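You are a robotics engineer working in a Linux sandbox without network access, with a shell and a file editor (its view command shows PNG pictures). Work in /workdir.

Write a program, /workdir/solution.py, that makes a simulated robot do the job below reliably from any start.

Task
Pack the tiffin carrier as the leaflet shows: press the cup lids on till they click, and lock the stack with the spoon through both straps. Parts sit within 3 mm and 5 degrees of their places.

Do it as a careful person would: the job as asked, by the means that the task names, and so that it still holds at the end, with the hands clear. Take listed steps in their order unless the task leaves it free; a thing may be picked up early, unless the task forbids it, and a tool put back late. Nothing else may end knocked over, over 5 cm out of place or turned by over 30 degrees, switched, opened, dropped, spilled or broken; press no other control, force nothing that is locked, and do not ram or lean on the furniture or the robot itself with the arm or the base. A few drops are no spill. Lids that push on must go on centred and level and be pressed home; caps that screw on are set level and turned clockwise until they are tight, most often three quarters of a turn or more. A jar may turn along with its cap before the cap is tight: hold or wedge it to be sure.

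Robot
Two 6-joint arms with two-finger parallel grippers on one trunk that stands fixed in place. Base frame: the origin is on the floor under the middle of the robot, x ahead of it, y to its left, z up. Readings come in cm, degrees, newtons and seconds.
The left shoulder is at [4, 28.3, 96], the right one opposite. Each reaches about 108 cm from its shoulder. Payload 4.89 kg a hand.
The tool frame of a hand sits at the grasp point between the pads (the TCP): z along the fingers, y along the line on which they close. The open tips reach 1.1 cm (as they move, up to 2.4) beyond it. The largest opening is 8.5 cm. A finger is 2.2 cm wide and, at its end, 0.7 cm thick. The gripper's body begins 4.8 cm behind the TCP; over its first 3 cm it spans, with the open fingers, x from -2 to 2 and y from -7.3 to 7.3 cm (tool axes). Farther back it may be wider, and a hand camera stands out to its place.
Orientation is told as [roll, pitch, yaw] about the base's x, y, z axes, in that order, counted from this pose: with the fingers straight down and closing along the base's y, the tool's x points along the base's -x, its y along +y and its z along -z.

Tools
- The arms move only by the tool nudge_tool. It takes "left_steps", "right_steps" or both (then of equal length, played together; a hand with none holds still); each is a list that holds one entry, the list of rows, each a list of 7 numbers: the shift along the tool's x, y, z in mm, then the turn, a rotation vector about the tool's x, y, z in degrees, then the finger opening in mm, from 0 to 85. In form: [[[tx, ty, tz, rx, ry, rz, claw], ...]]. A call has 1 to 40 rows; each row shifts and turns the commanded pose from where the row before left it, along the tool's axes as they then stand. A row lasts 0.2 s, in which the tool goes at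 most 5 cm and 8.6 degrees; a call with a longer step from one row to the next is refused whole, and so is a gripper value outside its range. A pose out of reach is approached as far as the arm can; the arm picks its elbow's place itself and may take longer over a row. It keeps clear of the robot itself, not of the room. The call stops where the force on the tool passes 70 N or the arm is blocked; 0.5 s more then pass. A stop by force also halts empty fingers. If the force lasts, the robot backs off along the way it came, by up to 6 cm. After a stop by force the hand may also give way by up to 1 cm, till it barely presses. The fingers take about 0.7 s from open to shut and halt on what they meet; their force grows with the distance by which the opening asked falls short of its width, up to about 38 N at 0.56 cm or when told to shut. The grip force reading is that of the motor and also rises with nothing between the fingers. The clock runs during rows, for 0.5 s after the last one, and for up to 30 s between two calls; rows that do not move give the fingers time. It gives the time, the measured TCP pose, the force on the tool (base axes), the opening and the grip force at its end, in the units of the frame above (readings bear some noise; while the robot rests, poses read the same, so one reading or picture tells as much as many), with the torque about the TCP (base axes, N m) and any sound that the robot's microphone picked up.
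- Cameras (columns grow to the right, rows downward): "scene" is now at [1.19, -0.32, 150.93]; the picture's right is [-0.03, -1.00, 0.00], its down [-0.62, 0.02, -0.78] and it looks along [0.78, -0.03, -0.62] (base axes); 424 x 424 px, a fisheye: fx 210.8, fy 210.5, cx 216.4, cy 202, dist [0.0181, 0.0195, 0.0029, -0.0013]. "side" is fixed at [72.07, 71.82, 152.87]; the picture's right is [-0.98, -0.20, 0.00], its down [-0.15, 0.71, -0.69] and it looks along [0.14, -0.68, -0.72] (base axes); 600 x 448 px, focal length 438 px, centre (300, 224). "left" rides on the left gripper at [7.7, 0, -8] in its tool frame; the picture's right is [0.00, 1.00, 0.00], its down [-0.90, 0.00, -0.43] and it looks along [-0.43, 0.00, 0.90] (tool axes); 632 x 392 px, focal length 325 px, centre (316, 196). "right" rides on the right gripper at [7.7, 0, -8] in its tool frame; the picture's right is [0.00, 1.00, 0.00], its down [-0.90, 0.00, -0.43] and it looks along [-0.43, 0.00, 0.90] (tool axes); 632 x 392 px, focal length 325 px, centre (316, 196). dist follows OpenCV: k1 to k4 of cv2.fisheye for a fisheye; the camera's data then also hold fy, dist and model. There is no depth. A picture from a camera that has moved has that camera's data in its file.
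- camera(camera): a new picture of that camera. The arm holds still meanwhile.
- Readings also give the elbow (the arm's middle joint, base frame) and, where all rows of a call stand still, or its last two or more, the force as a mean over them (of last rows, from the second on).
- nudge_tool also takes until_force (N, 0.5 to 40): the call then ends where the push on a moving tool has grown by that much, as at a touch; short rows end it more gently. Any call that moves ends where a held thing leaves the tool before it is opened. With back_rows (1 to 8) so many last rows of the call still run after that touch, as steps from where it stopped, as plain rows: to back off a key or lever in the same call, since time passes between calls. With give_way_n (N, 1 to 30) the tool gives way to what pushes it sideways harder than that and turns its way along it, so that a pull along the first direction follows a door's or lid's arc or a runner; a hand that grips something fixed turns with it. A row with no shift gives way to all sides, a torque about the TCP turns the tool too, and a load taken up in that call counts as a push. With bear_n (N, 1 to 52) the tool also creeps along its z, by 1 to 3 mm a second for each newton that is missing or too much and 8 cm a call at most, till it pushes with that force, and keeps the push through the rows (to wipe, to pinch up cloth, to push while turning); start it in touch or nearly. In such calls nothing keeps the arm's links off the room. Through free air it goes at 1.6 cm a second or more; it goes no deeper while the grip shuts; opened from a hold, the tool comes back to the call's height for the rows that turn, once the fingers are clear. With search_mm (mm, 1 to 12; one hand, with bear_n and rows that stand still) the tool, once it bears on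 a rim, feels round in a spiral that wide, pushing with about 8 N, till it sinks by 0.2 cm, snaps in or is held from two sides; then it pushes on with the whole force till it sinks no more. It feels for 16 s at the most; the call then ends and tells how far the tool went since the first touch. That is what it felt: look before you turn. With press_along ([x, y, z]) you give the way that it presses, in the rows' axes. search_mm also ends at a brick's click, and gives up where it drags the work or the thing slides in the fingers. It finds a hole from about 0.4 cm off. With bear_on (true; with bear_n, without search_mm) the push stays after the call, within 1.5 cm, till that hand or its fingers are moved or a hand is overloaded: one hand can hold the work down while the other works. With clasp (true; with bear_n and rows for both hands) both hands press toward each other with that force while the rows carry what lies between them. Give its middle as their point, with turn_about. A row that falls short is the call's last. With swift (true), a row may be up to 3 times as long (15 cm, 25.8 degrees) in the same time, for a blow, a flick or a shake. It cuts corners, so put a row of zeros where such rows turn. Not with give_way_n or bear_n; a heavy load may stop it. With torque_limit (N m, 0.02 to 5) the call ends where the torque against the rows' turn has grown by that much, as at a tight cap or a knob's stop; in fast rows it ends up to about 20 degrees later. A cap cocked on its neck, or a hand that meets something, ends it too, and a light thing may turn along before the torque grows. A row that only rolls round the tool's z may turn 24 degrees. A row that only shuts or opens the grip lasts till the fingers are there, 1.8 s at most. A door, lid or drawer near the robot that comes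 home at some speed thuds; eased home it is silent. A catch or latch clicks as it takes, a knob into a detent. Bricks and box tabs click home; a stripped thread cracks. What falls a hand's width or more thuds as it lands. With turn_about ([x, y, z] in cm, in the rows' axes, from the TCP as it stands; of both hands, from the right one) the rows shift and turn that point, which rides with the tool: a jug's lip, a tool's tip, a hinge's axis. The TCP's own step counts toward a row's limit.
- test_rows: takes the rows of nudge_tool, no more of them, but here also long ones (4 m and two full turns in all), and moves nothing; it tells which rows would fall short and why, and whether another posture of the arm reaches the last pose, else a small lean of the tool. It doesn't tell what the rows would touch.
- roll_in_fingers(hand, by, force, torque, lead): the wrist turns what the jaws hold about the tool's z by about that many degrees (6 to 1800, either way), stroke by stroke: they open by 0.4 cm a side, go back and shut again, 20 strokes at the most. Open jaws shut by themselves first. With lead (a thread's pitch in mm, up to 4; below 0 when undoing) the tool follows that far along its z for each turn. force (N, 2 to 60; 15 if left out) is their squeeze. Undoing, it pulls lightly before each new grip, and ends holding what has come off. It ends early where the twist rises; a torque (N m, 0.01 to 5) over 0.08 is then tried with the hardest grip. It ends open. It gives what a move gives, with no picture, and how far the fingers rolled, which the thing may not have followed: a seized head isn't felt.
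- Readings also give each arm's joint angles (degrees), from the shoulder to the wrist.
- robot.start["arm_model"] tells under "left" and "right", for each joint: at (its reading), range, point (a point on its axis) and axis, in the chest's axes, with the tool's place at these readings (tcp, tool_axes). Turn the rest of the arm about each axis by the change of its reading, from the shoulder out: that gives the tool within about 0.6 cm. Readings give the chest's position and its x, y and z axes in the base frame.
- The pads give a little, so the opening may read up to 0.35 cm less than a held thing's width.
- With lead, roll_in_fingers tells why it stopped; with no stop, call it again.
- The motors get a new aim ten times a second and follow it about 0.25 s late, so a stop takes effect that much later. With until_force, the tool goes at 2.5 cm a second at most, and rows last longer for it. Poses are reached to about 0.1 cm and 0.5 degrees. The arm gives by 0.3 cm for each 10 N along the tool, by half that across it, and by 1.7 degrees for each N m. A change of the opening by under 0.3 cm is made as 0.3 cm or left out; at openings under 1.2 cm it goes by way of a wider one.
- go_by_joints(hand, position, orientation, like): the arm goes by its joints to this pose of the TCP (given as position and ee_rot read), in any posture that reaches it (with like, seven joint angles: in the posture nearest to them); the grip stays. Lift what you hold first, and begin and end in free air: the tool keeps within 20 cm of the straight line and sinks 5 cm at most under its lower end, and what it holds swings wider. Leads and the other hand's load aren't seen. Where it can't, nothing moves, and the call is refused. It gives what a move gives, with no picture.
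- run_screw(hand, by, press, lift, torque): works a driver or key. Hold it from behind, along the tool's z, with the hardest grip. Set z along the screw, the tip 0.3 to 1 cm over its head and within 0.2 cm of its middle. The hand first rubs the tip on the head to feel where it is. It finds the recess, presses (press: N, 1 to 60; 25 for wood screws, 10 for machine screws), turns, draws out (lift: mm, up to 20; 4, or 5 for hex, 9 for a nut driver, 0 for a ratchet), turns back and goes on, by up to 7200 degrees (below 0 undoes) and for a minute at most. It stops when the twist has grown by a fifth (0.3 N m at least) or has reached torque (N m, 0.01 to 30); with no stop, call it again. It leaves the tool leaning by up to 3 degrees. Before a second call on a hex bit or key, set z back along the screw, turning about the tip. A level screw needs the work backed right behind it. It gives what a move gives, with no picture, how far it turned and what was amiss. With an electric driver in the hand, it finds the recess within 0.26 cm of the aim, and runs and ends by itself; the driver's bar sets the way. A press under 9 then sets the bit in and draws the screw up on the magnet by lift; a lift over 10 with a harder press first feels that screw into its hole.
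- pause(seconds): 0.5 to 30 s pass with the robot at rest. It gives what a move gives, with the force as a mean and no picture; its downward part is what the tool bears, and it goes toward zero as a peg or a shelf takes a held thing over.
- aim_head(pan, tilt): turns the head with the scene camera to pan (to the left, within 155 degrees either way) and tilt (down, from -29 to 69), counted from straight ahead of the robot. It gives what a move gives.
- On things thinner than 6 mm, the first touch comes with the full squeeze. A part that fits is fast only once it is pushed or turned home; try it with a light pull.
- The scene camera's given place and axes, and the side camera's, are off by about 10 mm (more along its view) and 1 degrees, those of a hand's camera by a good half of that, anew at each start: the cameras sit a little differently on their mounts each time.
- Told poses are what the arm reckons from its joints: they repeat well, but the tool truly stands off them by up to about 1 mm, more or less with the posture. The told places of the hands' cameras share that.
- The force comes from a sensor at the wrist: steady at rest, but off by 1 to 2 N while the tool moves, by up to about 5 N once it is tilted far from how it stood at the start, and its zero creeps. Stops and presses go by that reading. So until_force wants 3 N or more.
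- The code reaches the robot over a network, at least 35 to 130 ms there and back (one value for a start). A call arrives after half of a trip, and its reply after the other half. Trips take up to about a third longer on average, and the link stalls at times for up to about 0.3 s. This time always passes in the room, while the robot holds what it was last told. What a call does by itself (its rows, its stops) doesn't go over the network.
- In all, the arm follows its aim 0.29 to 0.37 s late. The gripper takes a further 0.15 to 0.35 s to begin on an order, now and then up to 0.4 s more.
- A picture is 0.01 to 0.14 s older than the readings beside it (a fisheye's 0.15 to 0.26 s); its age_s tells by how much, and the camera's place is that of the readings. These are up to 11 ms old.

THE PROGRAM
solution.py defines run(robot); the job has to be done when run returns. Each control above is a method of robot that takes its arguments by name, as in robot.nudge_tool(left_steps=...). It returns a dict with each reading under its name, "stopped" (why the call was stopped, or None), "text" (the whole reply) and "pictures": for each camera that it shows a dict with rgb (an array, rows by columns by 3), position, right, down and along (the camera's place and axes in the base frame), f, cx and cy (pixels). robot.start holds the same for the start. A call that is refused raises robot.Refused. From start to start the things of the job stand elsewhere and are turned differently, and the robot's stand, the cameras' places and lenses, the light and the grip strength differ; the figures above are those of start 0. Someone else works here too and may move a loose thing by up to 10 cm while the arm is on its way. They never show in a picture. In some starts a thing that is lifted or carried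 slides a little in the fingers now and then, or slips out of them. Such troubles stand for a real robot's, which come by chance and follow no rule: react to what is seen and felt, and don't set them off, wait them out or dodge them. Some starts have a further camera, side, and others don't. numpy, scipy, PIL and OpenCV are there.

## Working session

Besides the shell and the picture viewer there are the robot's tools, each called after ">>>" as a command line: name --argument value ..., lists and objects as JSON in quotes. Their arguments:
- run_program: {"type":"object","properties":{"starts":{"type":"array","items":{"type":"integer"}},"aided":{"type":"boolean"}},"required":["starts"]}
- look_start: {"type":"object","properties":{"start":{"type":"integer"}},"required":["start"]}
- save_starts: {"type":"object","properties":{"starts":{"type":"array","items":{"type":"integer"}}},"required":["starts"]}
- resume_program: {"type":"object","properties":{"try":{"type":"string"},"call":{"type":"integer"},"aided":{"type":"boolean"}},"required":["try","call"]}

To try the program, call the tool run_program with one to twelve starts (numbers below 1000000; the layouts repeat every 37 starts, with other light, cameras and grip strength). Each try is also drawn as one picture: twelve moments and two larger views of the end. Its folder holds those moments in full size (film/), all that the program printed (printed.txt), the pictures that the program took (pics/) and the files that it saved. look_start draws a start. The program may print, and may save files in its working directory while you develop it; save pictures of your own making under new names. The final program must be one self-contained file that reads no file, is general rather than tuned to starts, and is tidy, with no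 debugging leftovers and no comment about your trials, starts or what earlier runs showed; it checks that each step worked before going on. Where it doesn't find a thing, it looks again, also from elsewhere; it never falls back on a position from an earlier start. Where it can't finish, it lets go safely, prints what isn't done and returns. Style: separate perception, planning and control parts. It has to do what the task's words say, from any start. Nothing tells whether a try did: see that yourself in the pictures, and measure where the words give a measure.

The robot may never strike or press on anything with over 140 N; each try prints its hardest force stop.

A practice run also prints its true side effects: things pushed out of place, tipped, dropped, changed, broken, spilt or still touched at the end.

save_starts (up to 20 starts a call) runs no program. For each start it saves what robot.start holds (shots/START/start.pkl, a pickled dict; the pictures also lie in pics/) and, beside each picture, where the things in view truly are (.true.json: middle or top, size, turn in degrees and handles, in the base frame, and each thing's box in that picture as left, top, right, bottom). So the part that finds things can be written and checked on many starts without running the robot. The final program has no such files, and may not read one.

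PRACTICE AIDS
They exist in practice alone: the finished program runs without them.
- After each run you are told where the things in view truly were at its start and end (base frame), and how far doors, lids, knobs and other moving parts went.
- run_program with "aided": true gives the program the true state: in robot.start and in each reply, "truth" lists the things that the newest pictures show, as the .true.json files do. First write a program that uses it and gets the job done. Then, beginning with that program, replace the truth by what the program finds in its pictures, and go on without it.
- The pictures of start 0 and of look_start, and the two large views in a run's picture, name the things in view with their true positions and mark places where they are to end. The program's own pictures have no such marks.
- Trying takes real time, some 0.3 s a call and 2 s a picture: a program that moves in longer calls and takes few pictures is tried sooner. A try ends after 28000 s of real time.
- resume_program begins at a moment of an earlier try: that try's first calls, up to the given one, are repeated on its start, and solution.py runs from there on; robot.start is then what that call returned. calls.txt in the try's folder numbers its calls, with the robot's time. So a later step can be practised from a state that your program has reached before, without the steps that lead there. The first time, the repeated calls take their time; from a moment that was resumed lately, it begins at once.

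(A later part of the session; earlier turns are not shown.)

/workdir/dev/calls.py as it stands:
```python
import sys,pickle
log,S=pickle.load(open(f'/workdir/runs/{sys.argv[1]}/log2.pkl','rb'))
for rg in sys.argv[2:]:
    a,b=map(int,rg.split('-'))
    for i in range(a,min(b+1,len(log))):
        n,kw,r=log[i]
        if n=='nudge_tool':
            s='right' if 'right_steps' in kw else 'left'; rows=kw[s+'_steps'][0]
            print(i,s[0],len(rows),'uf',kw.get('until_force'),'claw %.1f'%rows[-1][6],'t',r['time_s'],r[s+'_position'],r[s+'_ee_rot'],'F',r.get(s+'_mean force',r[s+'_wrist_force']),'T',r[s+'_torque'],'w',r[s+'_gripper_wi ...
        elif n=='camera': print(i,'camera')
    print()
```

```bash
cd /workdir; cat src/p4_planning.py
```

```text
# ======================================================================================
# Planning
# ======================================================================================

@dataclass(eq=False)
class Step:
    """A step of the leaflet. The seat is in the frame's axes, whose x runs through both straps."""
    name: str
    shape: Shape
    seat: np.ndarray
    colour: int = 0  # of a cup: its rank among the three, from green over yellow to red
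    cup: "Step" = None  # of a lid: the cup that it closes


def around(radius, angle, height):
    return pose(radius * heading(angle) + height * UP)


FOOTING = Step("frame", FRAME, pose())
CUPS = [Step(f"{name} relish", CUP, around(3.1, angle, 0.95), colour)
        for name, angle, colour in (("green", 90, 0), ("red", 210, 2), ("yellow", 330, 1))]
LIDS = [Step(f"lid of the {cup.name}", LID, cup.seat @ LID_SEAT, cup=cup) for cup in CUPS]
DUMPLINGS = [Step(f"dumpling {n + 1}", DUMPLING, around(3.3, 30 + 120 * n, 6.55)) for n in range(3)]
CROWN = Step("handle", HANDLE, pose(16.55 * UP))
LOCK = Step("spoon", SPOON, pose([2.27, 0, 16.93]))
TIERS = [[FOOTING],
         [Step("first deep tin", DEEP_TIN, pose(0.45 * UP))],
         [*CUPS, *LIDS],
         [Step("second deep tin", DEEP_TIN, pose(5.95 * UP))],
         [Step("divider", DIVIDER, pose(6.45 * UP)), *DUMPLINGS],
         [Step("flatbread tin", BREAD_TIN, pose(11.45 * UP))],
         [Step("cover", COVER, pose(14.55 * UP))],
         [CROWN],
         [LOCK]]
STEPS = [step for tier in TIERS for step in tier]
SMALL_PARTS = [*[CUP, LID, DUMPLING] * 3, DIVIDER, HANDLE, SPOON]
TINS = [DEEP_TIN, DEEP_TIN, BREAD_TIN, COVER]


@dataclass
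class Grip:
    """How a kind of part is held."""
    tips: tuple  # where the fingertips go, in the part's frame
    width: float  # of what lies between the pads
    opening: float  # of the fingers on their way to the part
    release: float  # and on their way from it
    leans: tuple  # of the hand, about the line on which the fingers close
    sways: tuple = (0,)  # of the hand, out of that line
    yaws: tuple = (0,)
    spins: tuple = tuple(range(0, 360, 10))  # turns about the part's axis that give as good a hold
    squeeze: float = 0.0  # the opening that is asked for to hold it
    near: float = 3.5  # the length of the last stretch, which runs along the part's axis
    depth: float = 0.0  # by which the fingers reach past the point given for their tips

    def styles(self, higher):
        """The tool's poses in the part's frame, before any spin."""
        for yaw, sway, lean in itertools.product(self.yaws, self.sways, self.leans):
            tips = np.add(self.tips, (higher + 0.6 * abs(np.sin(np.radians(lean)))) * UP)
            axes = turned(X, sway) @ turned(Y, lean) @ pose(axes=FINGERS_DOWN)
            yield level_pose(tips, yaw) @ axes @ pose((self.depth - fingertip(self.width)) * UP)


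def either_way(*angles):
    return tuple(sorted({sign * angle for angle in angles for sign in (1, -1)}))


def wall_grip(tin, depth):
    return Grip((5.93, 0, tin.height - depth / 2), 0.4, 2.6, 1.6, either_way(0, 12, 24, 36), yaws=(90, 270),
                depth=depth / 2)


GRIPS = {
    FRAME: Grip((6.4, 0, 16), 0.3, 3.0, 2.5, either_way(0, 15, 30), yaws=(90, 270), spins=(0, 180)),
    DEEP_TIN: wall_grip(DEEP_TIN, 2.5), BREAD_TIN: wall_grip(BREAD_TIN, 1.5), COVER: wall_grip(COVER, 1.0),
    CUP: Grip((0, 0, 1.75), 4.7, 6.4, 5.2, either_way(0, 8, 14, 28, 42), spins=tuple(range(0, 360, 5))),
    LID: Grip((0, 0, 1.05), 1.4, 3.4, 2.1, either_way(0, 8, 14, 28, 40)),
    CLOSED_CUP: Grip((0, 0, 3.6), 1.4, 2.4, 2.1, either_way(0, 8, 14)),
    DIVIDER: Grip((0, 0, 2.25), 1.25, 3.2, 2.0, either_way(0, 10, 20, 32), near=6.5),
    DUMPLING: Grip((0, 0, 0.98), 3.75, 5.8, 4.3, either_way(0, 3, 12, 16, 30), squeeze=3.66),
    HANDLE: Grip((0, 0, 3.7), 1.6, 3.6, 3.0, either_way(0, 20), either_way(0, 12, 24, 36), spins=(0, 180)),
    SPOON: Grip((3.75, 0, -0.3), 1.0, 2.0, 2.0, (-22,), either_way(0, 5, 10, 15, 20), yaws=(180,), spins=(0,)),
    THREADED_SPOON: Grip((BOWL - 0.1, 0, -1.0), 3.15, 4.8, 4.4, (-26,), either_way(0, 4), yaws=(180,), spins=(0,)),
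    LYING_CUP: Grip((0.5, 0, 2.35), 4.7, 6.4, 5.8, either_way(0, 35, 45, 55), yaws=(0, 180), spins=(0,), depth=1),
    UPTURNED_CUP: Grip((0, 0, 1.6), 4.7, 6.4, 5.8, either_way(0, 35, 45, 55), depth=1),
    UPTURNED_LID: Grip((0, 0, 1.55), 4.9, 6.4, 6.4, either_way(0, 25, 48, 55, 62, 75), depth=1),
    LYING_HANDLE: Grip((2.0, 0, 1.4), 1.6, 2.8, 3.4, (0,), either_way(0, 12, 24), (90, 270), (0,), depth=0.5),
}
# The turns about its y that bring a fallen part nearer to upright, the best first. It drops the rest of the way.
RIGHTING = {LYING_CUP: [-90], UPTURNED_CUP: either_way(90), UPTURNED_LID: [140, -140, 120, -120, 108, -108],
            LYING_HANDLE: [-92, -80, -68]}


@dataclass
class Seating:
    """How a kind of part is brought down on its seat."""
    offsets: list  # in the frame's axes, tried in turn while it comes to rest too high
    too_high: float = 0.45
    rim: float = 0.0  # the height over its seat at which it may catch on the way


CROSS = [(0, 0), (0, 0.15), (0, -0.15), (0.15, 0), (-0.15, 0)]
SEATINGS = {
    **dict.fromkeys(TINS, Seating(CROSS, 0.3)), LID: Seating(CROSS),
    DIVIDER: Seating([(0, 0), *(r * heading(a)[:2] for r in (0.16, 0.3) for a in (30, 150, 270))], rim=5.5),
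    HANDLE: Seating([(x, y) for y in (0, 0.25, -0.25) for x in (0, 0.1, -0.1, 0.2, -0.2)], rim=1.95),
}

# How far short of its seat the spoon is with its tip clear of the carrier, with its tip in the far strap,
# and when fingers on its stem are sure to have met the near strap.
LINED_UP, THROUGH, PAST_TOUCH = 17.5, 2.0, 1.0
# The offsets of its tip, to the side and upward, that are tried in turn where it butts.
AIMS = [(aside, up) for aside in (0, 0.4, -0.4) for up in (0, 0.2, -0.2, 0.4, -0.4, 0.6, -0.6)]
WINDOW_PLAY = 0.15  # by which the stem is over its seat when it is in the middle of a strap's window

WORKING_REACH = 84.0  # from the nearer arm's base to a carrier that a hand can still get into
TIGHT, AMPLE, TRANSIT = -0.1, 1.2, 2.5  # clearances: the least, enough for work, enough for speed


class Scene:
    """Where everything is."""

    def __init__(self, boards):
        self.boards = boards
        self.loose = []
        self.stack = None  # the frame, with the tins that are in it
        self.packed = {}  # the parts that lie open in the stack, by their step
        self.done = []  # the steps whose parts are covered or fixed for good
        self.askew = []  # those of them whose parts couldn't be brought within the tolerance

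    @property
    def table(self):
        """A pose on the table top, midway between the boards, with y from the right one to the left."""
        right, left = (board.place for board in self.boards)
        return level_pose((right + left) / 2, bearing(left - right) - 90)

    @property
    def site(self):
        """The best pose for the frame: at the front of the gap, with its straps to the left and the right."""
        return self.table @ level_pose(-9 * X, -90)

    @property
    def overhead(self):
        """The height above which the carrier isn't met, wherever it stands."""
        return TABLE_HEIGHT + max(FRAME.height, self.stack.shape.height if self.stack else 0) + 1.5

    @property
    def leaflet(self):
        """It stands behind the boards, and behind whatever lies loose."""
        depths = [apply(inverse(self.table), part.place)[0] + 1.5 for part in self.loose]
        return Part(LEAFLET, self.table @ pose(max([BOARD_SIZE / 2, *depths]) * X))

    def parts(self, without=None):
        everything = [*self.loose, *filter(None, [self.stack]), *self.packed.values()]
        return [part for part in everything if part is not without]

    def shape_for(self, step):
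        return CLOSED_CUP if any(other.cup is step for other in self.done) else step.shape

    def waiting(self):
        """The steps whose parts aren't in the stack."""
        return [step for step in STEPS if step not in self.done and step not in self.packed]

    def missing(self):
        """The shapes of the parts that should be lying about but haven't been found."""
        shapes = [self.shape_for(step) for step in self.waiting()]
        for part in self.loose:
            shapes.remove(part.shape.kind)
        return shapes

    def candidates(self, step):
        """The parts that will do for a step, the most convenient first."""
        if step in self.packed:
            return [self.packed[step]]
        parts = [part for part in self.loose if part.shape is self.shape_for(step)]
        if self.shape_for(step) is CUP:
            rank = sum(other.shape is CUP and other.colour < step.colour for other in self.waiting())
            return [sorted(parts, key=lambda cup: cup.redness)[min(rank, len(parts) - 1)]]
        return sorted(parts, key=lambda part: (tilt_of(part.pose) > 8, apply(inverse(self.table), part.place)[0]))

    def adopt(self, part):
        """Count a loose part as packed if it lies about on a seat that is meant for it. Tells whether it does."""
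        for step in self.waiting():
            if part.shape is self.shape_for(step) and not step.cup and part in self.candidates(step):
                if norm(part.place - place_of(self.seat_of(step))) < 2.5:
                    self.remove(part)
                    self.packed[step] = part
                    return True
        return False

    def seat_of(self, step):
        if step.cup:
            return aligned(self.packed[step.cup].pose, UP) @ LID_SEAT
        return self.stack.pose @ step.seat

    def finish(self, tier):
        """From now on the tier's tin or handle counts as a part of the stack; the rest gets covered."""
        for step, part in self.packed.items():
            if misfit(part, self.seat_of(step)) > 1:
                self.askew.append(step)
            if step.shape.radius > 6:
                self.stack.shape = joined("stack", self.stack.shape, step.shape, step.seat, period=180,
                                          rests=[0], doubts=FRAME.doubts, least_score=FRAME.least_score)
        self.done += [step for step in tier if step not in self.done]
        self.packed = {}

    def remove(self, part):
        self.loose = [other for other in self.loose if other is not part]
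        self.packed = {step: other for step, other in self.packed.items() if other is not part}

    def move_stack(self, seen):
        """Stand the stack where it was seen, the same way round as before, with what lies in it."""
        old, yaw = self.stack.pose, yaw_of(self.stack.pose)
        self.stack.pose = level_pose([*seen.place[:2], TABLE_HEIGHT], yaw + wrapped(yaw_of(seen.pose) - yaw, 180))
        for part in self.packed.values():
            part.pose = self.stack.pose @ inverse(old) @ part.pose

    def in_stack(self, point):
        return self.stack is not None and norm((point - self.stack.place)[:2]) < 7

    def rest_heights(self, part):
        """The heights at which the part can be taken to lie level if it looks nearly so."""
        if not self.in_stack(part.place):
            return np.add(TABLE_HEIGHT, part.shape.rests)
        return [self.seat_of(DUMPLINGS[0])[2, 3]] * (part.shape is DUMPLING)

    def ground(self, points):
        """The height of the table or of a board under each point."""
        heights = np.full(len(points), TABLE_HEIGHT)
        for board in self.boards:
            local = apply(inverse(board.pose), points)
            heights += BOARD_THICKNESS * (abs(local[:, :2]) < board.shape.surface[:, :2].max(0)).all(1)
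        return heights


class Space:
    """The room that one hand has, with what it holds, among the things of the scene."""

    def __init__(self, scene, side, without=None):
        self.scene, self.side = scene, side
        self.points = np.vstack([part.surface for part in (scene.leaflet, *scene.boards, *scene.parts(without))])

    def clearance(self, tool, width, held=None):
        low, high = hand_boxes(round(width, 1))
        local = apply(inverse(tool), self.points)
        local[:, 1] = abs(local[:, 1])
        near = local[((local > low.min(0) - TRANSIT) & (local < high.max(0) + TRANSIT)).all(1)]
        gaps = [signed_length(np.maximum(low[:, None] - near, near - high[:, None])).min(initial=TRANSIT)]
        balls = posture(self.side, tool).wrist
        tall = self.points[self.points[:, 2] > balls[:, 2].min() - WRIST_RADIUS - TRANSIT]
        gaps.append(norm(tall - balls[:, None]).min(initial=np.inf) - WRIST_RADIUS)
        outermost = np.vstack([apply(tool, hand_corners(round(width, 1))), balls - WRIST_RADIUS * UP])
        if held:
            carried = tool @ held.pose
            local = apply(inverse(carried), self.points)
            near = local[norm(local - held.shape.height / 2 * UP) < held.shape.size + TRANSIT]
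            gaps += [solid.distance(near).min(initial=TRANSIT) for solid in held.shape.solids]
            outermost = np.vstack([outermost, apply(carried, held.shape.surface[::3])])
        return min(*gaps, (outermost[:, 2] - self.scene.ground(outermost)).min())

    def least_clearance(self, corners, width, held=None, spacing=1.5, give_up=-np.inf):
        """The clearance along a path, or minus infinity if the arm can't follow it."""
        least, allowed = np.inf, max(posture(self.side, corners[0]).strain + 0.1, 0)
        for tool in reversed(path_through(self.side, corners, spacing, 4 * spacing)):
            if posture(self.side, tool).strain > allowed:
                return -np.inf
            least = min(least, self.clearance(tool, width, held))
            if least < give_up:
                break
        return least

    def merit(self, way, width):
        """How good a way to or from a part is: clear of things, and away from the arm's limits."""
        arm = posture(self.side, way[0])
        if arm.strain > -0.3:
            return -np.inf
        clearance = self.least_clearance(way, width, give_up=TIGHT)
        if clearance < TIGHT:
            return -np.inf
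        return min(clearance, AMPLE) - 0.1 * (arm.roll / 180) ** 2 - 0.02 * max(0, arm.reach - 75)


def path_through(side, corners, stride, turn):
    """Tool poses along straight legs. The hand turns about the vertical, the way its wrist allows."""
    poses = [corners[0]]
    for A, B in zip(corners, corners[1:]):
        a, b = posture(side, A), posture(side, B)
        *_, z, w = Rotation.from_matrix(B[:3, :3] @ A[:3, :3].T).as_quat()
        expected = (b.swing - a.swing) - (b.roll - a.roll)
        twist = expected + wrapped(2 * np.degrees(np.arctan2(z, w)) - expected)
        untwisted = pose(place_of(B), rotation(-twist * UP) @ B[:3, :3])
        tilting = norm(step_of(inverse(A) @ untwisted)[3:])
        longest = max(norm(place_of(B) - place_of(A)) / stride, np.hypot(twist, tilting) / turn, 1e-3)
        for share in steps(0, 1, 1 / longest)[1:]:
            T = between(A, untwisted, share)
            poses.append(pose(place_of(T), rotation(share * twist * UP) @ T[:3, :3]))
    return poses


def within_reach(side, tool, spare):
    """The pose, drawn toward the arm's base as far as needed to leave this much reach to spare."""
    inward = unit((ARM_BASE[side] - place_of(tool)) * [1, 1, 0])
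    for pull in range(40):
        if posture(side, shifted(tool, pull * inward)).reach < LONGEST_REACH - spare:
            break
    return shifted(tool, pull * inward)


def plan_route(space, start, goal, width, held):
    """Corners of a path that goes up, across at the lowest clear height, and down; or None."""
    ends = [place_of(start)[2], place_of(goal)[2]]
    needed = [min(space.clearance(tool, width, held), AMPLE) - 0.3 for tool in (start, goal)]
    for height, spare in itertools.product(max(ends) + np.arange(0, 30, 2.5), (0.2, 4, 10)):
        tops = [within_reach(space.side, shifted(tool, (height - z) * UP) if height > z + 1 else tool, spare)
                for tool, z in zip((start, goal), ends)]
        legs = (tops, TRANSIT - 0.3), ([start, tops[0]], needed[0]), ([tops[1], goal], needed[1])
        if posture(space.side, tops[1]).strain > 0:
            continue
        if all(space.least_clearance(leg, width, held, 2.0, least) >= least for leg, least in legs):
            return [top for top, end in zip(tops, (start, goal)) if not np.allclose(top, end)] + [goal]
    return None


def plan_view(space, target, distance, roll, width, held):
    """A tool pose from which the camera sees the target, from this distance or a little more."""
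    outward = bearing(target - ARM_BASE[space.side])
    hand = pose(axes=FINGERS_DOWN)
    hand = turned(UP, posture(space.side, shifted(hand, target)).swing - roll) @ hand
    changes = itertools.product(range(0, 26, 2), range(-30, 60, 3))
    for farther, swing in sorted(changes, key=lambda change: change[0] + 0.4 * abs(change[1])):
        centred = shifted(hand, -apply(hand @ MOUNT, (distance + farther) * UP))
        tool = pose(target) @ turned(heading(outward - 90), swing) @ centred
        lowest = apply(tool, np.vstack([hand_corners(WIDE_OPEN), *([held.surface] if held else [])]))[:, 2].min()
        arm = posture(space.side, tool)
        if lowest > space.scene.overhead and arm.reach > SHORTEST_REACH + 6 and arm.strain < -0.5:
            if space.clearance(tool, width, held) >= TRANSIT:
                return tool
    return None


def way_to(scene, shape, target, grasp):
    """Tool poses for a part at the target pose: in free air, near, and at the part."""
    inside, last = scene.in_stack(place_of(target)), GRIPS[shape].near
    rise = max(scene.overhead - place_of(target)[2], last + 1) if inside else last + 5.5
    axis = target[:3, 2] if tilt_of(target) < 60 and shape.kind is shape else UP
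    if shape is LYING_HANDLE:  # one finger reaches through it
        axis = -(target @ grasp)[:3, 2]
    near = shifted(target @ grasp, last * axis)
    if inside and shape.radius > 3:
        outer = shifted(near, (rise - last) * UP)
    else:
        outer = near @ pose((last - rise) / max(abs(near[:3, 2] @ axis), 0.5) * UP)
    return [outer, near, target @ grasp]


def threading_pose(seat, held, short, aside, up):
    """The tool's pose with the held spoon this far short of its seat and its tip aimed this far off.

    The spoon swings about the point that lies in the near strap when the tip is at the far one.
    """
    span = 12.8
    swing = pose(axes=rotation(np.degrees([0, up, -aside]) / span))
    return seat @ pose([short + TIP + span, 0, WINDOW_PLAY]) @ swing @ pose(-(TIP + span) * X) @ inverse(held.pose)


@dataclass
class Transfer:
    side: str
    grasp: np.ndarray  # the tool in the part's frame
    turn: float  # of the part on its seat, by which it doesn't look any different
    merit: float


def turns_of(shape):
    return range(0, 360, shape.period) if shape.period else GRIPS[shape].spins


def slant_of(grasp):
    return 180 - tilt_of(grasp)


def joint_merit(take, put, grasp):
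    """Of a transfer, given the merits of the ways at its two ends."""
    return min(take, put) + 0.2 * (take + put) - 0.01 * slant_of(grasp)


def plan_transfer(scene, sides, part, target):
    """The best way for one of the arms to take the part and to put it at the target; or None."""
    for higher in (0, 0.2, 0.4):
        plans = transfers(scene, sides, part, target, higher)
        if plans:
            return max(plans, key=lambda plan: plan.merit)
    return None


def transfers(scene, sides, part, target, higher):
    """The better ways that can be gone with the part held this much higher than is best."""
    grip, plans = GRIPS[part.shape], []
    for side in sorted(sides, key=lambda side: norm(part.place - ARM_BASE[side])):
        space = Space(scene, side, without=part)
        for style in sorted(grip.styles(higher), key=slant_of):
            def merits(where, width):
                for spin in grip.spins:
                    yield space.merit(way_to(scene, part.shape, where, turned(UP, spin) @ style), width)

            if any(plan.merit > joint_merit(AMPLE, AMPLE, style) for plan in plans):
                break
            ends = (part.pose, grip.opening), (target, grip.release)
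            if all(any(merit > -np.inf for merit in merits(*end)) for end in ends):
                takes, puts = (dict(zip(grip.spins, merits(*end))) for end in ends)
                for spin, turn in itertools.product(grip.spins, turns_of(part.shape)):
                    merit = joint_merit(takes[spin], puts.get((spin + turn) % 360, -np.inf), style)
                    plans.append(Transfer(side, turned(UP, spin) @ style, turn, merit))
        if any(plan.merit > 0 for plan in plans):
            break
    return [plan for plan in plans if plan.merit > -np.inf]


def plan_turn(scene, side, held, target):
    """The best turn on its seat for a part that is already held; or None."""
    space, grasp = Space(scene, side, without=held), inverse(held.pose)
    merits = {turn: space.merit(way_to(scene, held.shape, target @ turned(UP, turn), grasp),
                                GRIPS[held.shape].release) for turn in turns_of(held.shape)}
    return max((turn for turn in merits if merits[turn] > -np.inf), key=merits.get, default=None)


def plan_righting(scene, sides, part):
    """How to take a fallen part and where to let it go, turned toward upright; or None."""
    grip, spots = GRIPS[part.shape], free_spots(scene, part, part.pose)
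    for side in sorted(sides, key=lambda side: norm(part.place - ARM_BASE[side])):
        space = Space(scene, side, without=part)

        def rated(where, grasp, width):
            return space.merit(way_to(scene, part.shape, where, grasp), width)

        takes = []
        for style in grip.styles(0):
            grasps = [turned(UP, spin) @ style for spin in grip.spins]
            takes.append((style, *max(((rated(part.pose, grasp, grip.opening), grasp) for grasp in grasps),
                                      key=lambda take: take[0])))
        for swing in RIGHTING[part.shape]:
            tipped, plans = resting(part.shape, turned(Y, swing)), []
            for spot, (style, take, grasp) in itertools.product(spots, takes):
                if take > 0 and tilt_of(tipped @ style) > 110:
                    for target in (spot @ turned(UP, yaw) @ tipped for yaw in range(0, 360, 30)):
                        put = rated(target, style, grip.release)
                        transfer = Transfer(side, grasp, 0, min(take, put) + 0.2 * (take + put))
                        plans += [(transfer, target @ style @ inverse(grasp))] * bool(put > 0)
            if plans:
                return max(plans, key=lambda plan: plan[0].merit)
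    return None


def reach_to(point):
    return min(norm((point - base)[:2]) for base in ARM_BASE.values())


def free_spots(scene, part, wished):
    """Level poses for the part on even ground, with room round them and near the wished pose."""
    others, farthest = scene.parts(without=part), np.inf
    if part.shape is FRAME:
        farthest = max(WORKING_REACH, reach_to(place_of(scene.site)) + 1)
    elif scene.stack is None:
        others.append(Part(FRAME, scene.site))
    taken = np.vstack([other.surface[::3, :2] for other in others])
    rim = (part.shape.radius + 1) * heading(np.arange(0, 360, 30))
    ranked = []
    for spot in apply(scene.table, grid(steps(-9, 9, 1), steps(-44, 44, 1), [0]).reshape(-1, 3)):
        ground = scene.ground(spot + rim)
        room = norm(taken - spot[:2]).min(initial=np.inf) - part.shape.radius
        if np.ptp(ground) == 0 and room > 1 and reach_to(spot) < farthest:
            spot[2] = ground[0]
            ranked.append((min(room, 5) - 0.3 * norm((spot - place_of(wished))[:2]), spot))
    ranked.sort(key=lambda entry: -entry[0])
    return [level_pose(spot, yaw_of(wished)) for _, spot in ranked[:60:5]]


def misfit(part, seat):
    """How far a part is off its seat, as a share of what is allowed."""
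    error = inverse(seat) @ part.pose
    yaw = abs(wrapped(yaw_of(error), part.shape.period)) if part.shape.period else 0
    raised = abs(apply(error, part.shape.surface) - part.shape.surface)[:, 2].max()
    return max(norm(place_of(error)[:2]) / 0.3, raised / 0.5, tilt_of(error) / 5, yaw / 5)
```

```bash
cd /workdir; head -60 runs/051_start104/out.txt | cut -c1-170; echo ......; grep -v "^\[.*follow\|held " runs/051_start109/out.txt | tail -50 | cut -c1-170
```

```text
[40] survey missing [] [0.49, 0.35] 
    {'left': array([-0.11, -0.25,  0.18, -0.46, -0.01, -0.07]), 'right': array([-0.5 ,  0.08, -0.17,  0.09, -0.41,  0.06])} 
    spoon:0.73/0 handle:0.71/0 cup:0.64/0 cup:0.63/0 cup:0.64/0 lid:0.61/0 lid:0.59/0 lid:0.58/0 dumpling:0.64/0 dumpling:0.63/0 dumpling:0.60/0 divider:0.54/0 deep tin:0
[40]   stock
[40] PICK frame [89.53  3.03 73.95] left slant 15 merit 1.52 t=117 sim=79
[45]    follow 2 True frame s0.61 tilt 0.0/0 err [-0.03  0.09  0.05] yaw 0.4 raw s0.63 z 73.97 t 0.5
[51]    held frame s0.61 tilt 0.3/1 err [0.01 0.07 0.08] yaw -1.0 moved [-0.21  0.06  0.   -0.    0.    0.94]
[54]    lowered 0.05 miss [ 0.   -0.02  0.05] F [ 0.2 -0.6 -0.3] w 0.29
[65]    stack 3 frame s0.04 tilt 0.0 at [75.52  0.47 73.95]
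Setback: the carrier isn't where it was.
[76] FOUND STACK frame s0.00 tilt 0.0/0 err [-0.07  0.11  0.05] yaw 0.5
[83]    stack 3 frame s0.66 tilt 0.0/0 err [-0.08  0.05  0.08] yaw 0.6
[83] look over [78.36  2.7  98.72] []
[94]    now missing [] flatbread tin s0.57 tilt 0.0/0 err [-0.04  0.19  0.  ]
[94]   stock
[94]   stock
[94] PICK deep tin [70.26 16.83 75.6 ] left slant 0 merit 1.62 t=170 sim=181
[99]    follow 2 True deep tin s0.61 tilt 0.0/0 err [-0.03  0.13  0.  ] raw s0.60 z 75.61 t 0.2
[107]    held deep tin s0.56 tilt 0.2/0 err [-0.14  0.04  0.05] moved [ 0.02 -0.01  0.    0.    0.   -0.22]
[107]    stack 1 frame s0.64 tilt 0.0/0 err [-0.06  0.04  0.1 ] yaw 0.6
[111]    held deep tin s0.40 tilt 0.1/0 err [-0.07  0.06  0.02] moved [ 0.    0.    0.    0.    0.   -0.03]
[111]    stack 2 frame s0.65 tilt 0.0/0 err [-0.07  0.04  0.14] yaw 0.7
[114]    lowered 0.01 miss [ 0.02 -0.06  0.01] F [-0.2 -0.2  1.6] w 0.36
[125]    stack 3 frame s0.53 tilt 0.0/0 err [-0.09  0.05  0.1 ] yaw 0.6
[125]   SEAT first deep tin s0.62 off [-0.01  0.09  0.16] tilt 0.4 yaw 0.0 misfit 0.41 true [0.11 0.09 0.  ] 0
[125]   stock
[125]   stock
[125] PICK cup [ 69.57 -15.81  75.6 ] right slant 8 merit 0.03 t=221 sim=255
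[132]    follow 2 True cup s0.73 tilt 0.0/0 err [-0.02  0.01  0.  ] raw s0.74 z 75.59 t 0.6
[140]    held cup s0.72 tilt 0.3/0 err [ 0.06  0.05 -0.02] moved [-0.02  0.01 -0.   -0.   -0.    0.33]
[140]    stack 1 stack s0.60 tilt 0.0/0 err [ 0.01 -0.09  0.26] yaw 0.7
[144]    held cup s0.66 tilt 0.4/0 err [ 0.05  0.01 -0.03] moved [ 0.   -0.   -0.   -0.   -0.    0.19]
[144]    stack 2 stack s0.57 tilt 0.0/0 err [ 0.02 -0.09  0.17] yaw 0.7
[147]    lowered 0.01 miss [0.01 0.03 0.01] F [-0.9  0.2  0.8] w 4.68
[158]    stack 3 stack s0.53 tilt 0.0/0 err [ 0.08 -0.11  0.18] yaw 0.2
[158]   SEAT green relish s0.74 off [ 0.18 -0.01  0.04] tilt 0.2 yaw -0.0 misfit 0.62 true [0.28 0.09 0.  ] 0
[158]   stock
[158] PICK cup [ 69.85 -23.61  75.6 ] right slant 8 merit 0.29 t=266 sim=339
[163]    follow 2 True cup s0.76 tilt 0.0/0 err [-0.02  0.01  0.  ] raw s0.76 z 75.60 t 0.3
[171]    held cup s0.68 tilt 0.1/0 err [-0.02 -0.04 -0.01] moved [-0.05 -0.   -0.   -0.   -0.   -0.03]
[171]    stack 1 stack s0.60 tilt 0.0/0 err [ 0.12 -0.06  0.31] yaw 0.2
[175]    held cup s0.73 tilt 0.2/0 err [ 0.04 -0.03  0.06] moved [ 0.01  0.   -0.   -0.   -0.   -0.26]
[175]    stack 2 stack s0.61 tilt 0.0/0 err [ 0.12 -0.09  0.3 ] yaw 0.3
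[178]    lowered 0.04 miss [-0.01 -0.    0.04] F [-0.5 -0.7  0.7] w 4.73
[190]    stack 3 stack s0.58 tilt 0.0/0 err [ 0.01 -0.06  0.17] yaw 0.2
[190]   SEAT green relish s0.74 off [ 0.19 -0.1   0.04] tilt 0.3 yaw 0.0 misfit 0.71 true [ 0.26 -0.11  0.  ] 0
[190]   SEAT red relish s0.78 off [ 0.   -0.05  0.05] tilt 0.8 yaw 0.0 misfit 0.17 true [ 0.14 -0.03  0.  ] 0
[190]   stock
Setback: the hands can't get at the cup.
[190] look over [85.76 -7.53 97.46] ['cup']
[200]    now missing ['cup'] flatbread tin s0.57 tilt 0.0/0 err [-0.04  0.19  0.  ]
[200] look over [85.41 -2.48 74.99] ['cup']
[210]    now missing ['cup'] flatbread tin s0.57 tilt 0.0/0 err [-0.04  0.19  0.  ]
[210]   stock
[210] PICK cup [ 70.19 -29.99  75.6 ] right slant 0 merit 1.68 t=569 sim=477
[215]    follow 2 True cup s0.72 tilt 0.0/0 err [-0.01 -0.   -0.  ] raw s0.73 z 75.58 t 0.5
[223]    held cup s0.71 tilt 0.2/0 err [-0.01 -0.05  0.03] moved [ 0.04 -0.01  0.    0.   -0.    0.  ]
[226]    lowered 0.03 miss [0.   0.02 0.03] F [-0.4  0.3  0.8] w 4.73
Setback: the cup had to be put where it can be gripped.
[238]    stack 3 stack s0.57 tilt 0.0/0 err [ 0.02 -0.08  0.14] yaw 0.0
......
[238]   SEAT red relish s0.66 off [ 0.02 -0.03  0.03] tilt 0.6 yaw 0.0 misfit 0.11 true [ 0.08 -0.05  0.  ] 0
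[238]   SEAT yellow relish s0.74 off [ 0.   -0.04  0.02] tilt 0.9 yaw -0.0 misfit 0.18 true [0.02 0.05 0.  ] 0
[238]   SEAT green relish s0.61 off [ 0.01 -0.05 -0.03] tilt 0.5 yaw 0.0 misfit 0.18 true [ 0.1 -0.1  0. ] 0
[238]   stock
[238] PICK lid [ 72.34 -37.13  75.6 ] right slant 8 merit 0.77 t=440 sim=580
[251]    stack 1 stack s0.64 tilt 0.0/0 err [-0.06 -0.07  0.3 ] yaw 0.6
[255]    stack 2 stack s0.59 tilt 0.0/0 err [-0.01 -0.07  0.24] yaw 0.6
[258]    lowered 0.09 miss [0.02 0.   0.09] F [-0.3 -0.4  1.3] w 1.37
[259]    REPLY stopped in row 26 (right hand): the force on the tool changed by as much as was asked; the commanded pose now lies on the row's li snap
[262]    lowered 0.04 miss [ 0.06 -0.06  0.04] F [-0.6 -0.2  0.9] w 1.37
[273]    stack 3 stack s0.56 tilt 0.0/0 err [ 0.03 -0.05  0.16] yaw 0.6
[273]   SEAT yellow relish s0.73 off [ 0.02 -0.05  0.  ] tilt 1.3 yaw 0.0 misfit 0.25 true [0.02 0.05 0.  ] 0
[273]   SEAT green relish s0.62 off [ 0.02 -0.08 -0.03] tilt 0.2 yaw 0.0 misfit 0.28 true [ 0.1 -0.1  0. ] 0
[273]   SEAT red relish s0.58 off [ 0.03  0.03 -0.  ] tilt 1.1 yaw -0.0 misfit 0.21 true [ 0.18 -0.05  0.  ] 0
[273]   stock
[273] PICK lid [ 72.4  -44.95  75.6 ] right slant 8 merit 0.68 t=484 sim=665
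[286]    stack 1 stack s0.54 tilt 0.0/0 err [ 0.04 -0.05  0.22] yaw 0.5
[290]    stack 2 stack s0.57 tilt 0.0/0 err [ 0.01 -0.07  0.22] yaw 0.5
[293]    lowered 0.09 miss [-0.    0.05  0.09] F [-0.4 -0.2  1.3] w 1.37
[294]    REPLY stopped in row 25 (right hand): the force on the tool changed by as much as was asked; the commanded pose now lies on the row's li snap
[297]    lowered -0.02 miss [-0.    0.02 -0.02] F [ 0.1 -0.4  0.6] w 1.37
[308]    stack 3 stack s0.56 tilt 0.0/0 err [ 0.01 -0.04  0.15] yaw 0.6
[308]   SEAT green relish s0.63 off [ 0.01 -0.1  -0.03] tilt 0.4 yaw -0.0 misfit 0.33 true [ 0.1 -0.1  0. ] 0
[308]   SEAT red relish s0.57 off [0.01 0.03 0.02] tilt 1.2 yaw 0.0 misfit 0.25 true [ 0.18 -0.05  0.  ] 0
[308]   SEAT yellow relish s0.60 off [-0.02  0.04  0.  ] tilt 0.4 yaw 0.0 misfit 0.14 true [0.02 0.05 0.  ] 0
[308]   stock
[308]   stock
[308] PICK deep tin [82.78 11.9  75.6 ] left slant 0 merit 1.68 t=523 sim=753
[323]    stack 1 stack s0.60 tilt 0.0/0 err [-0.07 -0.05  0.19] yaw 0.6
[327]    stack 2 stack s0.63 tilt 0.0/0 err [-0.07 -0.03  0.41] yaw 0.6
[330]    lowered 0.29 miss [ 0.02 -0.06  0.29] F [-0.2 -0.4  1. ] w 0.36
[341]    stack 3 stack s0.52 tilt 0.0/0 err [-0.08  0.01 -0.05] yaw 0.7
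[341]   SEAT second deep tin s0.65 off [ 0.06 -0.03  0.23] tilt 1.0 yaw 0.0 misfit 0.68 true [ 0.2 -0.   0. ] 0
[341]   stock
[341] PICK deep tin [ 69.09 -11.96  80.18] right slant 0 merit 1.67 t=554 sim=825
[357]    stack 1 stack s0.30 tilt 0.0 at [ 69.49 -12.07  74.02]
Setback: the carrier isn't where it was.
Setback: the carrier can't be found.
Setback: the carrier can't be found.
Setback: the carrier can't be found.
Setback: the carrier can't be found.
Setback: the carrier can't be found.
Setback: the carrier can't be found.
Setback: the carrier can't be found.
Setback: the carrier can't be found.
Setback: the carrier can't be found.
Setback: the carrier can't be found.
Stopped: too many tries have failed. Not done: second deep tin, divider, dumpling 1, dumpling 2, dumpling 3, flatbread tin, cover, handle, spoon
[464]    lowered 3.94 miss [0.23 0.07 3.94] F [ 6.11 -4.49 37.55] w 0.43
[471] END t=815 cpu=125 sim=1066
```

```bash
cd /workdir; grep -n "^\[3[3-9]\|^\[4" runs/051_start109/out.txt | cut -c1-170 | head -40; OMP_NUM_THREADS=1 python3 dev/calls.py 051_start109 341-372 | cut -c1-220; cat dev/show.py | head -40
```

```text
1:[39] survey missing [] [0.39, 0.35] 
4:[39]   stock
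5:[39] PICK frame [ 86.6  -12.69  74.  ] right slant 0 merit 1.65 t=122 sim=77
6:[46]    follow 2 True frame s0.66 tilt 0.0/0 err [-0.03  0.04  0.05] yaw 0.4 raw s0.67 z 73.98 t 0.3
105:[330]    lowered 0.29 miss [ 0.02 -0.06  0.29] F [-0.2 -0.4  1. ] w 0.36
106:[341]    stack 3 stack s0.52 tilt 0.0/0 err [-0.08  0.01 -0.05] yaw 0.7
107:[341]   SEAT second deep tin s0.65 off [ 0.06 -0.03  0.23] tilt 1.0 yaw 0.0 misfit 0.68 true [ 0.2 -0.   0. ] 0
108:[341]   stock
109:[341] PICK deep tin [ 69.09 -11.96  80.18] right slant 0 merit 1.67 t=554 sim=825
110:[348]    follow 2 True deep tin s0.68 tilt 1.3/0 err [-0.09  0.08  0.24] raw s0.68 z 80.14 t 1.3
111:[357]    held deep tin s0.50 tilt 0.2/1 err [-0.03 -0.03  0.42] moved [ 0.02  0.09  0.   -0.   -0.    0.18]
112:[357]    stack 1 stack s0.30 tilt 0.0 at [ 69.49 -12.07  74.02]
114:[360]    held deep tin s0.54 tilt 0.1/1 err [ 0.06 -0.05  0.44] moved [-0.01  0.01  0.   -0.   -0.   -0.07]
115:[362]    held deep tin s0.53 tilt 0.3/2 err [-0.09 -0.03  0.45] moved [ 0.01 -0.01  0.   -0.    0.    0.13]
116:[364]    held deep tin s0.50 tilt 0.3/1 err [-0.05  0.03  0.46] moved [-0.01  0.03  0.   -0.   -0.   -0.12]
117:[366]    held deep tin s0.55 tilt 1.9/1 err [0.2  0.08 0.05] moved [-0.   -0.13  0.13 -2.04 -0.74 -0.17]
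118:[368]    held deep tin s0.53 tilt 2.4/2 err [ 0.1  -0.14  0.1 ] moved [ 0.02 -0.    0.   -0.    0.   -0.16]
120:[370]    held deep tin s0.56 tilt 2.0/1 err [ 0.09 -0.1   0.12] moved [ 0.02 -0.    0.   -0.    0.   -0.22]
121:[372]    held deep tin s0.56 tilt 2.0/1 err [0.19 0.01 0.11] moved [ 0.01  0.    0.   -0.    0.   -0.1 ]
122:[374]    held deep tin s0.56 tilt 2.0/1 err [0.05 0.13 0.13] moved [ 0.01 -0.   -0.   -0.    0.   -0.1 ]
123:[376]    held deep tin s0.58 tilt 2.1/1 err [-0.08 -0.    0.08] moved [ 0.02 -0.02 -0.   -0.    0.   -0.18]
124:[378]    held deep tin s0.58 tilt 2.0/1 err [-0.08 -0.07  0.09] moved [-0.02 -0.   -0.01 -0.   -0.   -0.1 ]
126:[380]    held deep tin s0.35 tilt 2.2/2 err [-0.05  0.05 -0.12] moved [-0.04 -0.03 -0.11 -0.   -0.   -0.33]
127:[382]    held deep tin s0.68 tilt 2.3/2 err [-0.01  0.04 -0.1 ] moved [-0.23  0.23 -0.57  0.   -0.   -0.  ]
128:[384]    held deep tin s0.68 tilt 2.0/1 err [ 0.08  0.02 -0.07] moved [-0.23  0.23 -0.57  0.    0.    0.  ]
129:[386]    held deep tin s0.68 tilt 2.2/2 err [ 0.05 -0.01 -0.03] moved [-0.23  0.23 -0.57  0.   -0.    0.  ]
130:[388]    held deep tin s0.68 tilt 2.0/1 err [-0.08 -0.05 -0.07] moved [-0.23  0.23 -0.57 -0.   -0.    0.  ]
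132:[390]    held deep tin s0.68 tilt 1.8/1 err [-0.07 -0.   -0.08] moved [-0.23  0.23 -0.57 -0.   -0.    0.  ]
133:[392]    held deep tin s0.68 tilt 2.1/1 err [-0.01 -0.09 -0.1 ] moved [-0.23  0.23 -0.57 -0.   -0.   -0.  ]
134:[394]    held deep tin s0.68 tilt 1.9/1 err [ 0.01  0.03 -0.1 ] moved [-0.23  0.23 -0.57  0.   -0.    0.  ]
135:[396]    held deep tin s0.68 tilt 1.9/1 err [ 0.03  0.04 -0.11] moved [-0.23  0.23 -0.57  0.   -0.   -0.  ]
136:[398]    held deep tin s0.68 tilt 1.9/1 err [-0.04  0.02 -0.02] moved [-0.23  0.23 -0.57 -0.   -0.   -0.  ]
138:[400]    held deep tin s0.68 tilt 1.9/1 err [-0.05  0.05 -0.01] moved [-0.23  0.23 -0.57  0.    0.    0.  ]
139:[402]    held deep tin s0.68 tilt 2.2/1 err [ 0.06  0.07 -0.06] moved [-0.23  0.23 -0.57  0.   -0.   -0.  ]
140:[404]    held deep tin s0.68 tilt 1.6/1 err [ 0.03 -0.02 -0.05] moved [-0.23  0.23 -0.57 -0.   -0.   -0.  ]
141:[406]    held deep tin s0.68 tilt 2.0/1 err [ 0.03 -0.09 -0.05] moved [-0.23  0.23 -0.57  0.   -0.   -0.  ]
142:[408]    held deep tin s0.68 tilt 2.0/1 err [-0.05 -0.02 -0.09] moved [-0.23  0.23 -0.57  0.   -0.    0.  ]
144:[410]    held deep tin s0.68 tilt 2.1/2 err [-0.08 -0.02 -0.04] moved [-0.23  0.23 -0.57  0.   -0.    0.  ]
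145:[412]    held deep tin s0.68 tilt 2.3/2 err [ 0.06 -0.02 -0.06] moved [-0.23  0.23 -0.57  0.   -0.   -0.  ]
146:[414]    held deep tin s0.68 tilt 1.8/1 err [ 0.1  -0.01 -0.04] moved [-0.23  0.23 -0.57  0.   -0.    0.  ]
341 camera
342 l 5 uf None claw 85.0 t 827.8 [65.86, -12.69, 107.98] [-0.1, -0.2, 83.9] F [-0.4, 0.12, 0.49] T [0.04, -0.04, 0.0] w 8.51 gf 0.1  
343 l 15 uf None claw 85.0 t 831.5 [42.15, 39.98, 107.8] [-0.2, 0.0, -0.1] F [-0.58, 0.44, 0.5] T [0.1, -0.04, 0.0] w 8.51 gf 0.0  
344 r 11 uf None claw 19.0 t 834.5 [64.03, -9.03, 108.02] [0.9, 0.1, 60.5] F [0.12, 0.13, 0.52] T [0.02, -0.02, 0.0] w 1.93 gf 0.0  
345 r 4 uf None claw 19.0 t 836.0 [64.07, -9.15, 100.1] [0.9, 0.0, 60.5] F [0.0, -0.04, -0.19] T [0.04, -0.05, 0.0] w 1.93 gf 0.0  
346 camera
347 r 23 uf 6.0 claw 19.0 t 841.4 [64.12, -9.16, 89.79] [1.4, 0.3, 61.0] F [-0.22, -0.25, 0.22] T [0.06, -0.05, 0.01] w 1.93 gf 0.0  
348 camera
349 r 10 uf 6.0 claw 19.0 t 844.3 [64.08, -9.17, 86.18] [1.2, -0.2, 60.5] F [-0.25, -0.3, 0.75] T [0.0, -0.07, 0.02] w 1.93 gf 0.1  
350 r 1 uf None claw 0.0 t 845.8 [64.07, -9.15, 86.21] [0.9, -0.2, 60.5] F [-0.47, 0.03, 1.23] T [-0.04, -0.21, -0.01] w 0.43 gf 38.5  
351 r 2 uf None claw 0.0 t 846.9 [64.07, -9.15, 86.22] [0.9, -0.2, 60.5] F [-0.79, 0.45, 1.69] T [-0.04, -0.21, 0.0] w 0.43 gf 38.4  
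352 r 9 uf 9.0 claw 0.0 t 849.4 [64.16, -9.15, 89.67] [1.4, -0.2, 60.5] F [-0.26, -0.14, -1.13] T [0.09, 0.02, 0.0] w 0.43 gf 37.9  
353 r 23 uf 9.0 claw 0.0 t 854.8 [64.14, -9.24, 100.05] [1.7, 0.1, 60.5] F [-0.4, -0.36, -7.02] T [0.34, 0.28, -0.02] w 0.43 gf 37.9  
354 r 3 uf None claw 0.0 t 856.1 [64.13, -9.24, 102.56] [1.7, 0.1, 60.5] F [-0.53, -0.43, -6.86] T [0.29, 0.27, 0.0] w 0.43 gf 38.4  
355 r 3 uf None claw 0.0 t 857.5 [63.99, -9.0, 102.52] [-0.3, 0.1, 60.9] F [-0.28, -0.3, -6.64] T [0.31, 0.27, -0.01] w 0.43 gf 38.3  
356 r 3 uf None claw 0.0 t 858.8 [64.0, -8.88, 99.96] [0.0, -0.2, 61.0] F [-0.05, -0.39, -6.95] T [0.31, 0.34, 0.01] w 0.43 gf 38.0  
357 camera
358 r 4 uf None claw 0.0 t 860.5 [63.92, -8.89, 105.93] [0.0, -0.1, 61.0] F [-0.57, -0.48, -6.55] T [0.3, 0.32, 0.0] w 0.43 gf 38.4  
359 r 14 uf None claw 0.0 t 864.0 [75.44, -14.92, 105.87] [0.1, 0.0, 154.3] F [-0.29, -0.26, -6.63] T [-0.38, 0.17, 0.0] w 0.43 gf 38.0  
360 camera
361 r 11 uf None claw 0.0 t 867.1 [68.42, -18.73, 105.99] [0.2, -0.2, 84.7] F [-0.25, -0.22, -6.95] T [0.1, 0.4, 0.0] w 0.49 gf 37.7  
362 camera
363 r 11 uf None claw 0.0 t 870.1 [62.5, -13.51, 105.85] [-0.3, -0.1, 14.3] F [-0.22, -0.25, -6.94] T [0.56, 0.07, 0.01] w 0.49 gf 38.5  
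364 camera
365 r 11 uf None claw 0.0 t 873.2 [65.18, -6.23, 106.0] [-0.2, -0.1, -55.6] F [-0.32, -0.3, -6.64] T [0.21, -0.35, -0.02] w 0.49 gf 37.1  
366 camera
367 r 11 uf None claw 0.0 t 876.3 [73.16, -6.23, 105.9] [0.3, 0.1, -125.5] F [-0.45, -0.38, -6.83] T [-0.23, -0.4, 0.0] w 0.49 gf 38.2  
368 camera
369 r 3 uf None claw 0.0 t 880.8 [73.11, -6.23, 105.96] [-0.1, 0.0, -125.5] F [-0.54, -0.4, -6.84] T [-0.22, -0.4, 0.0] w 0.49 gf 37.7  
370 camera
371 r 11 uf None claw 0.0 t 883.9 [65.23, -6.13, 105.89] [0.0, 0.4, -55.8] F [-0.26, -0.23, -6.83] T [0.26, -0.38, -0.02] w 0.43 gf 38.3  
372 camera

# show.py RUN i j k ... : hand views with the true parts drawn on them
exec(open('/workdir/dev/data2.py').read())
run='/workdir/runs/'+sys.argv[1]; log,S,idx,view=load2(run)
raw='raw' in sys.argv; ims=[]
for a in sys.argv[2:]:
    if a=='raw': continue
    v=view(min(idx,key=lambda i:abs(i-int(a)))); im=draw(v,[] if raw else v.truth)
    cv2.putText(im,str(v.index),(5,20),0,.6,(0,255,255),2); ims.append(im)
while len(ims)%2: ims.append(0*ims[0])
cv2.imwrite('/workdir/pics/m1.png',np.vstack([np.hstack(ims[i:i+2]) for i in range(0,len(ims),2)]))
```

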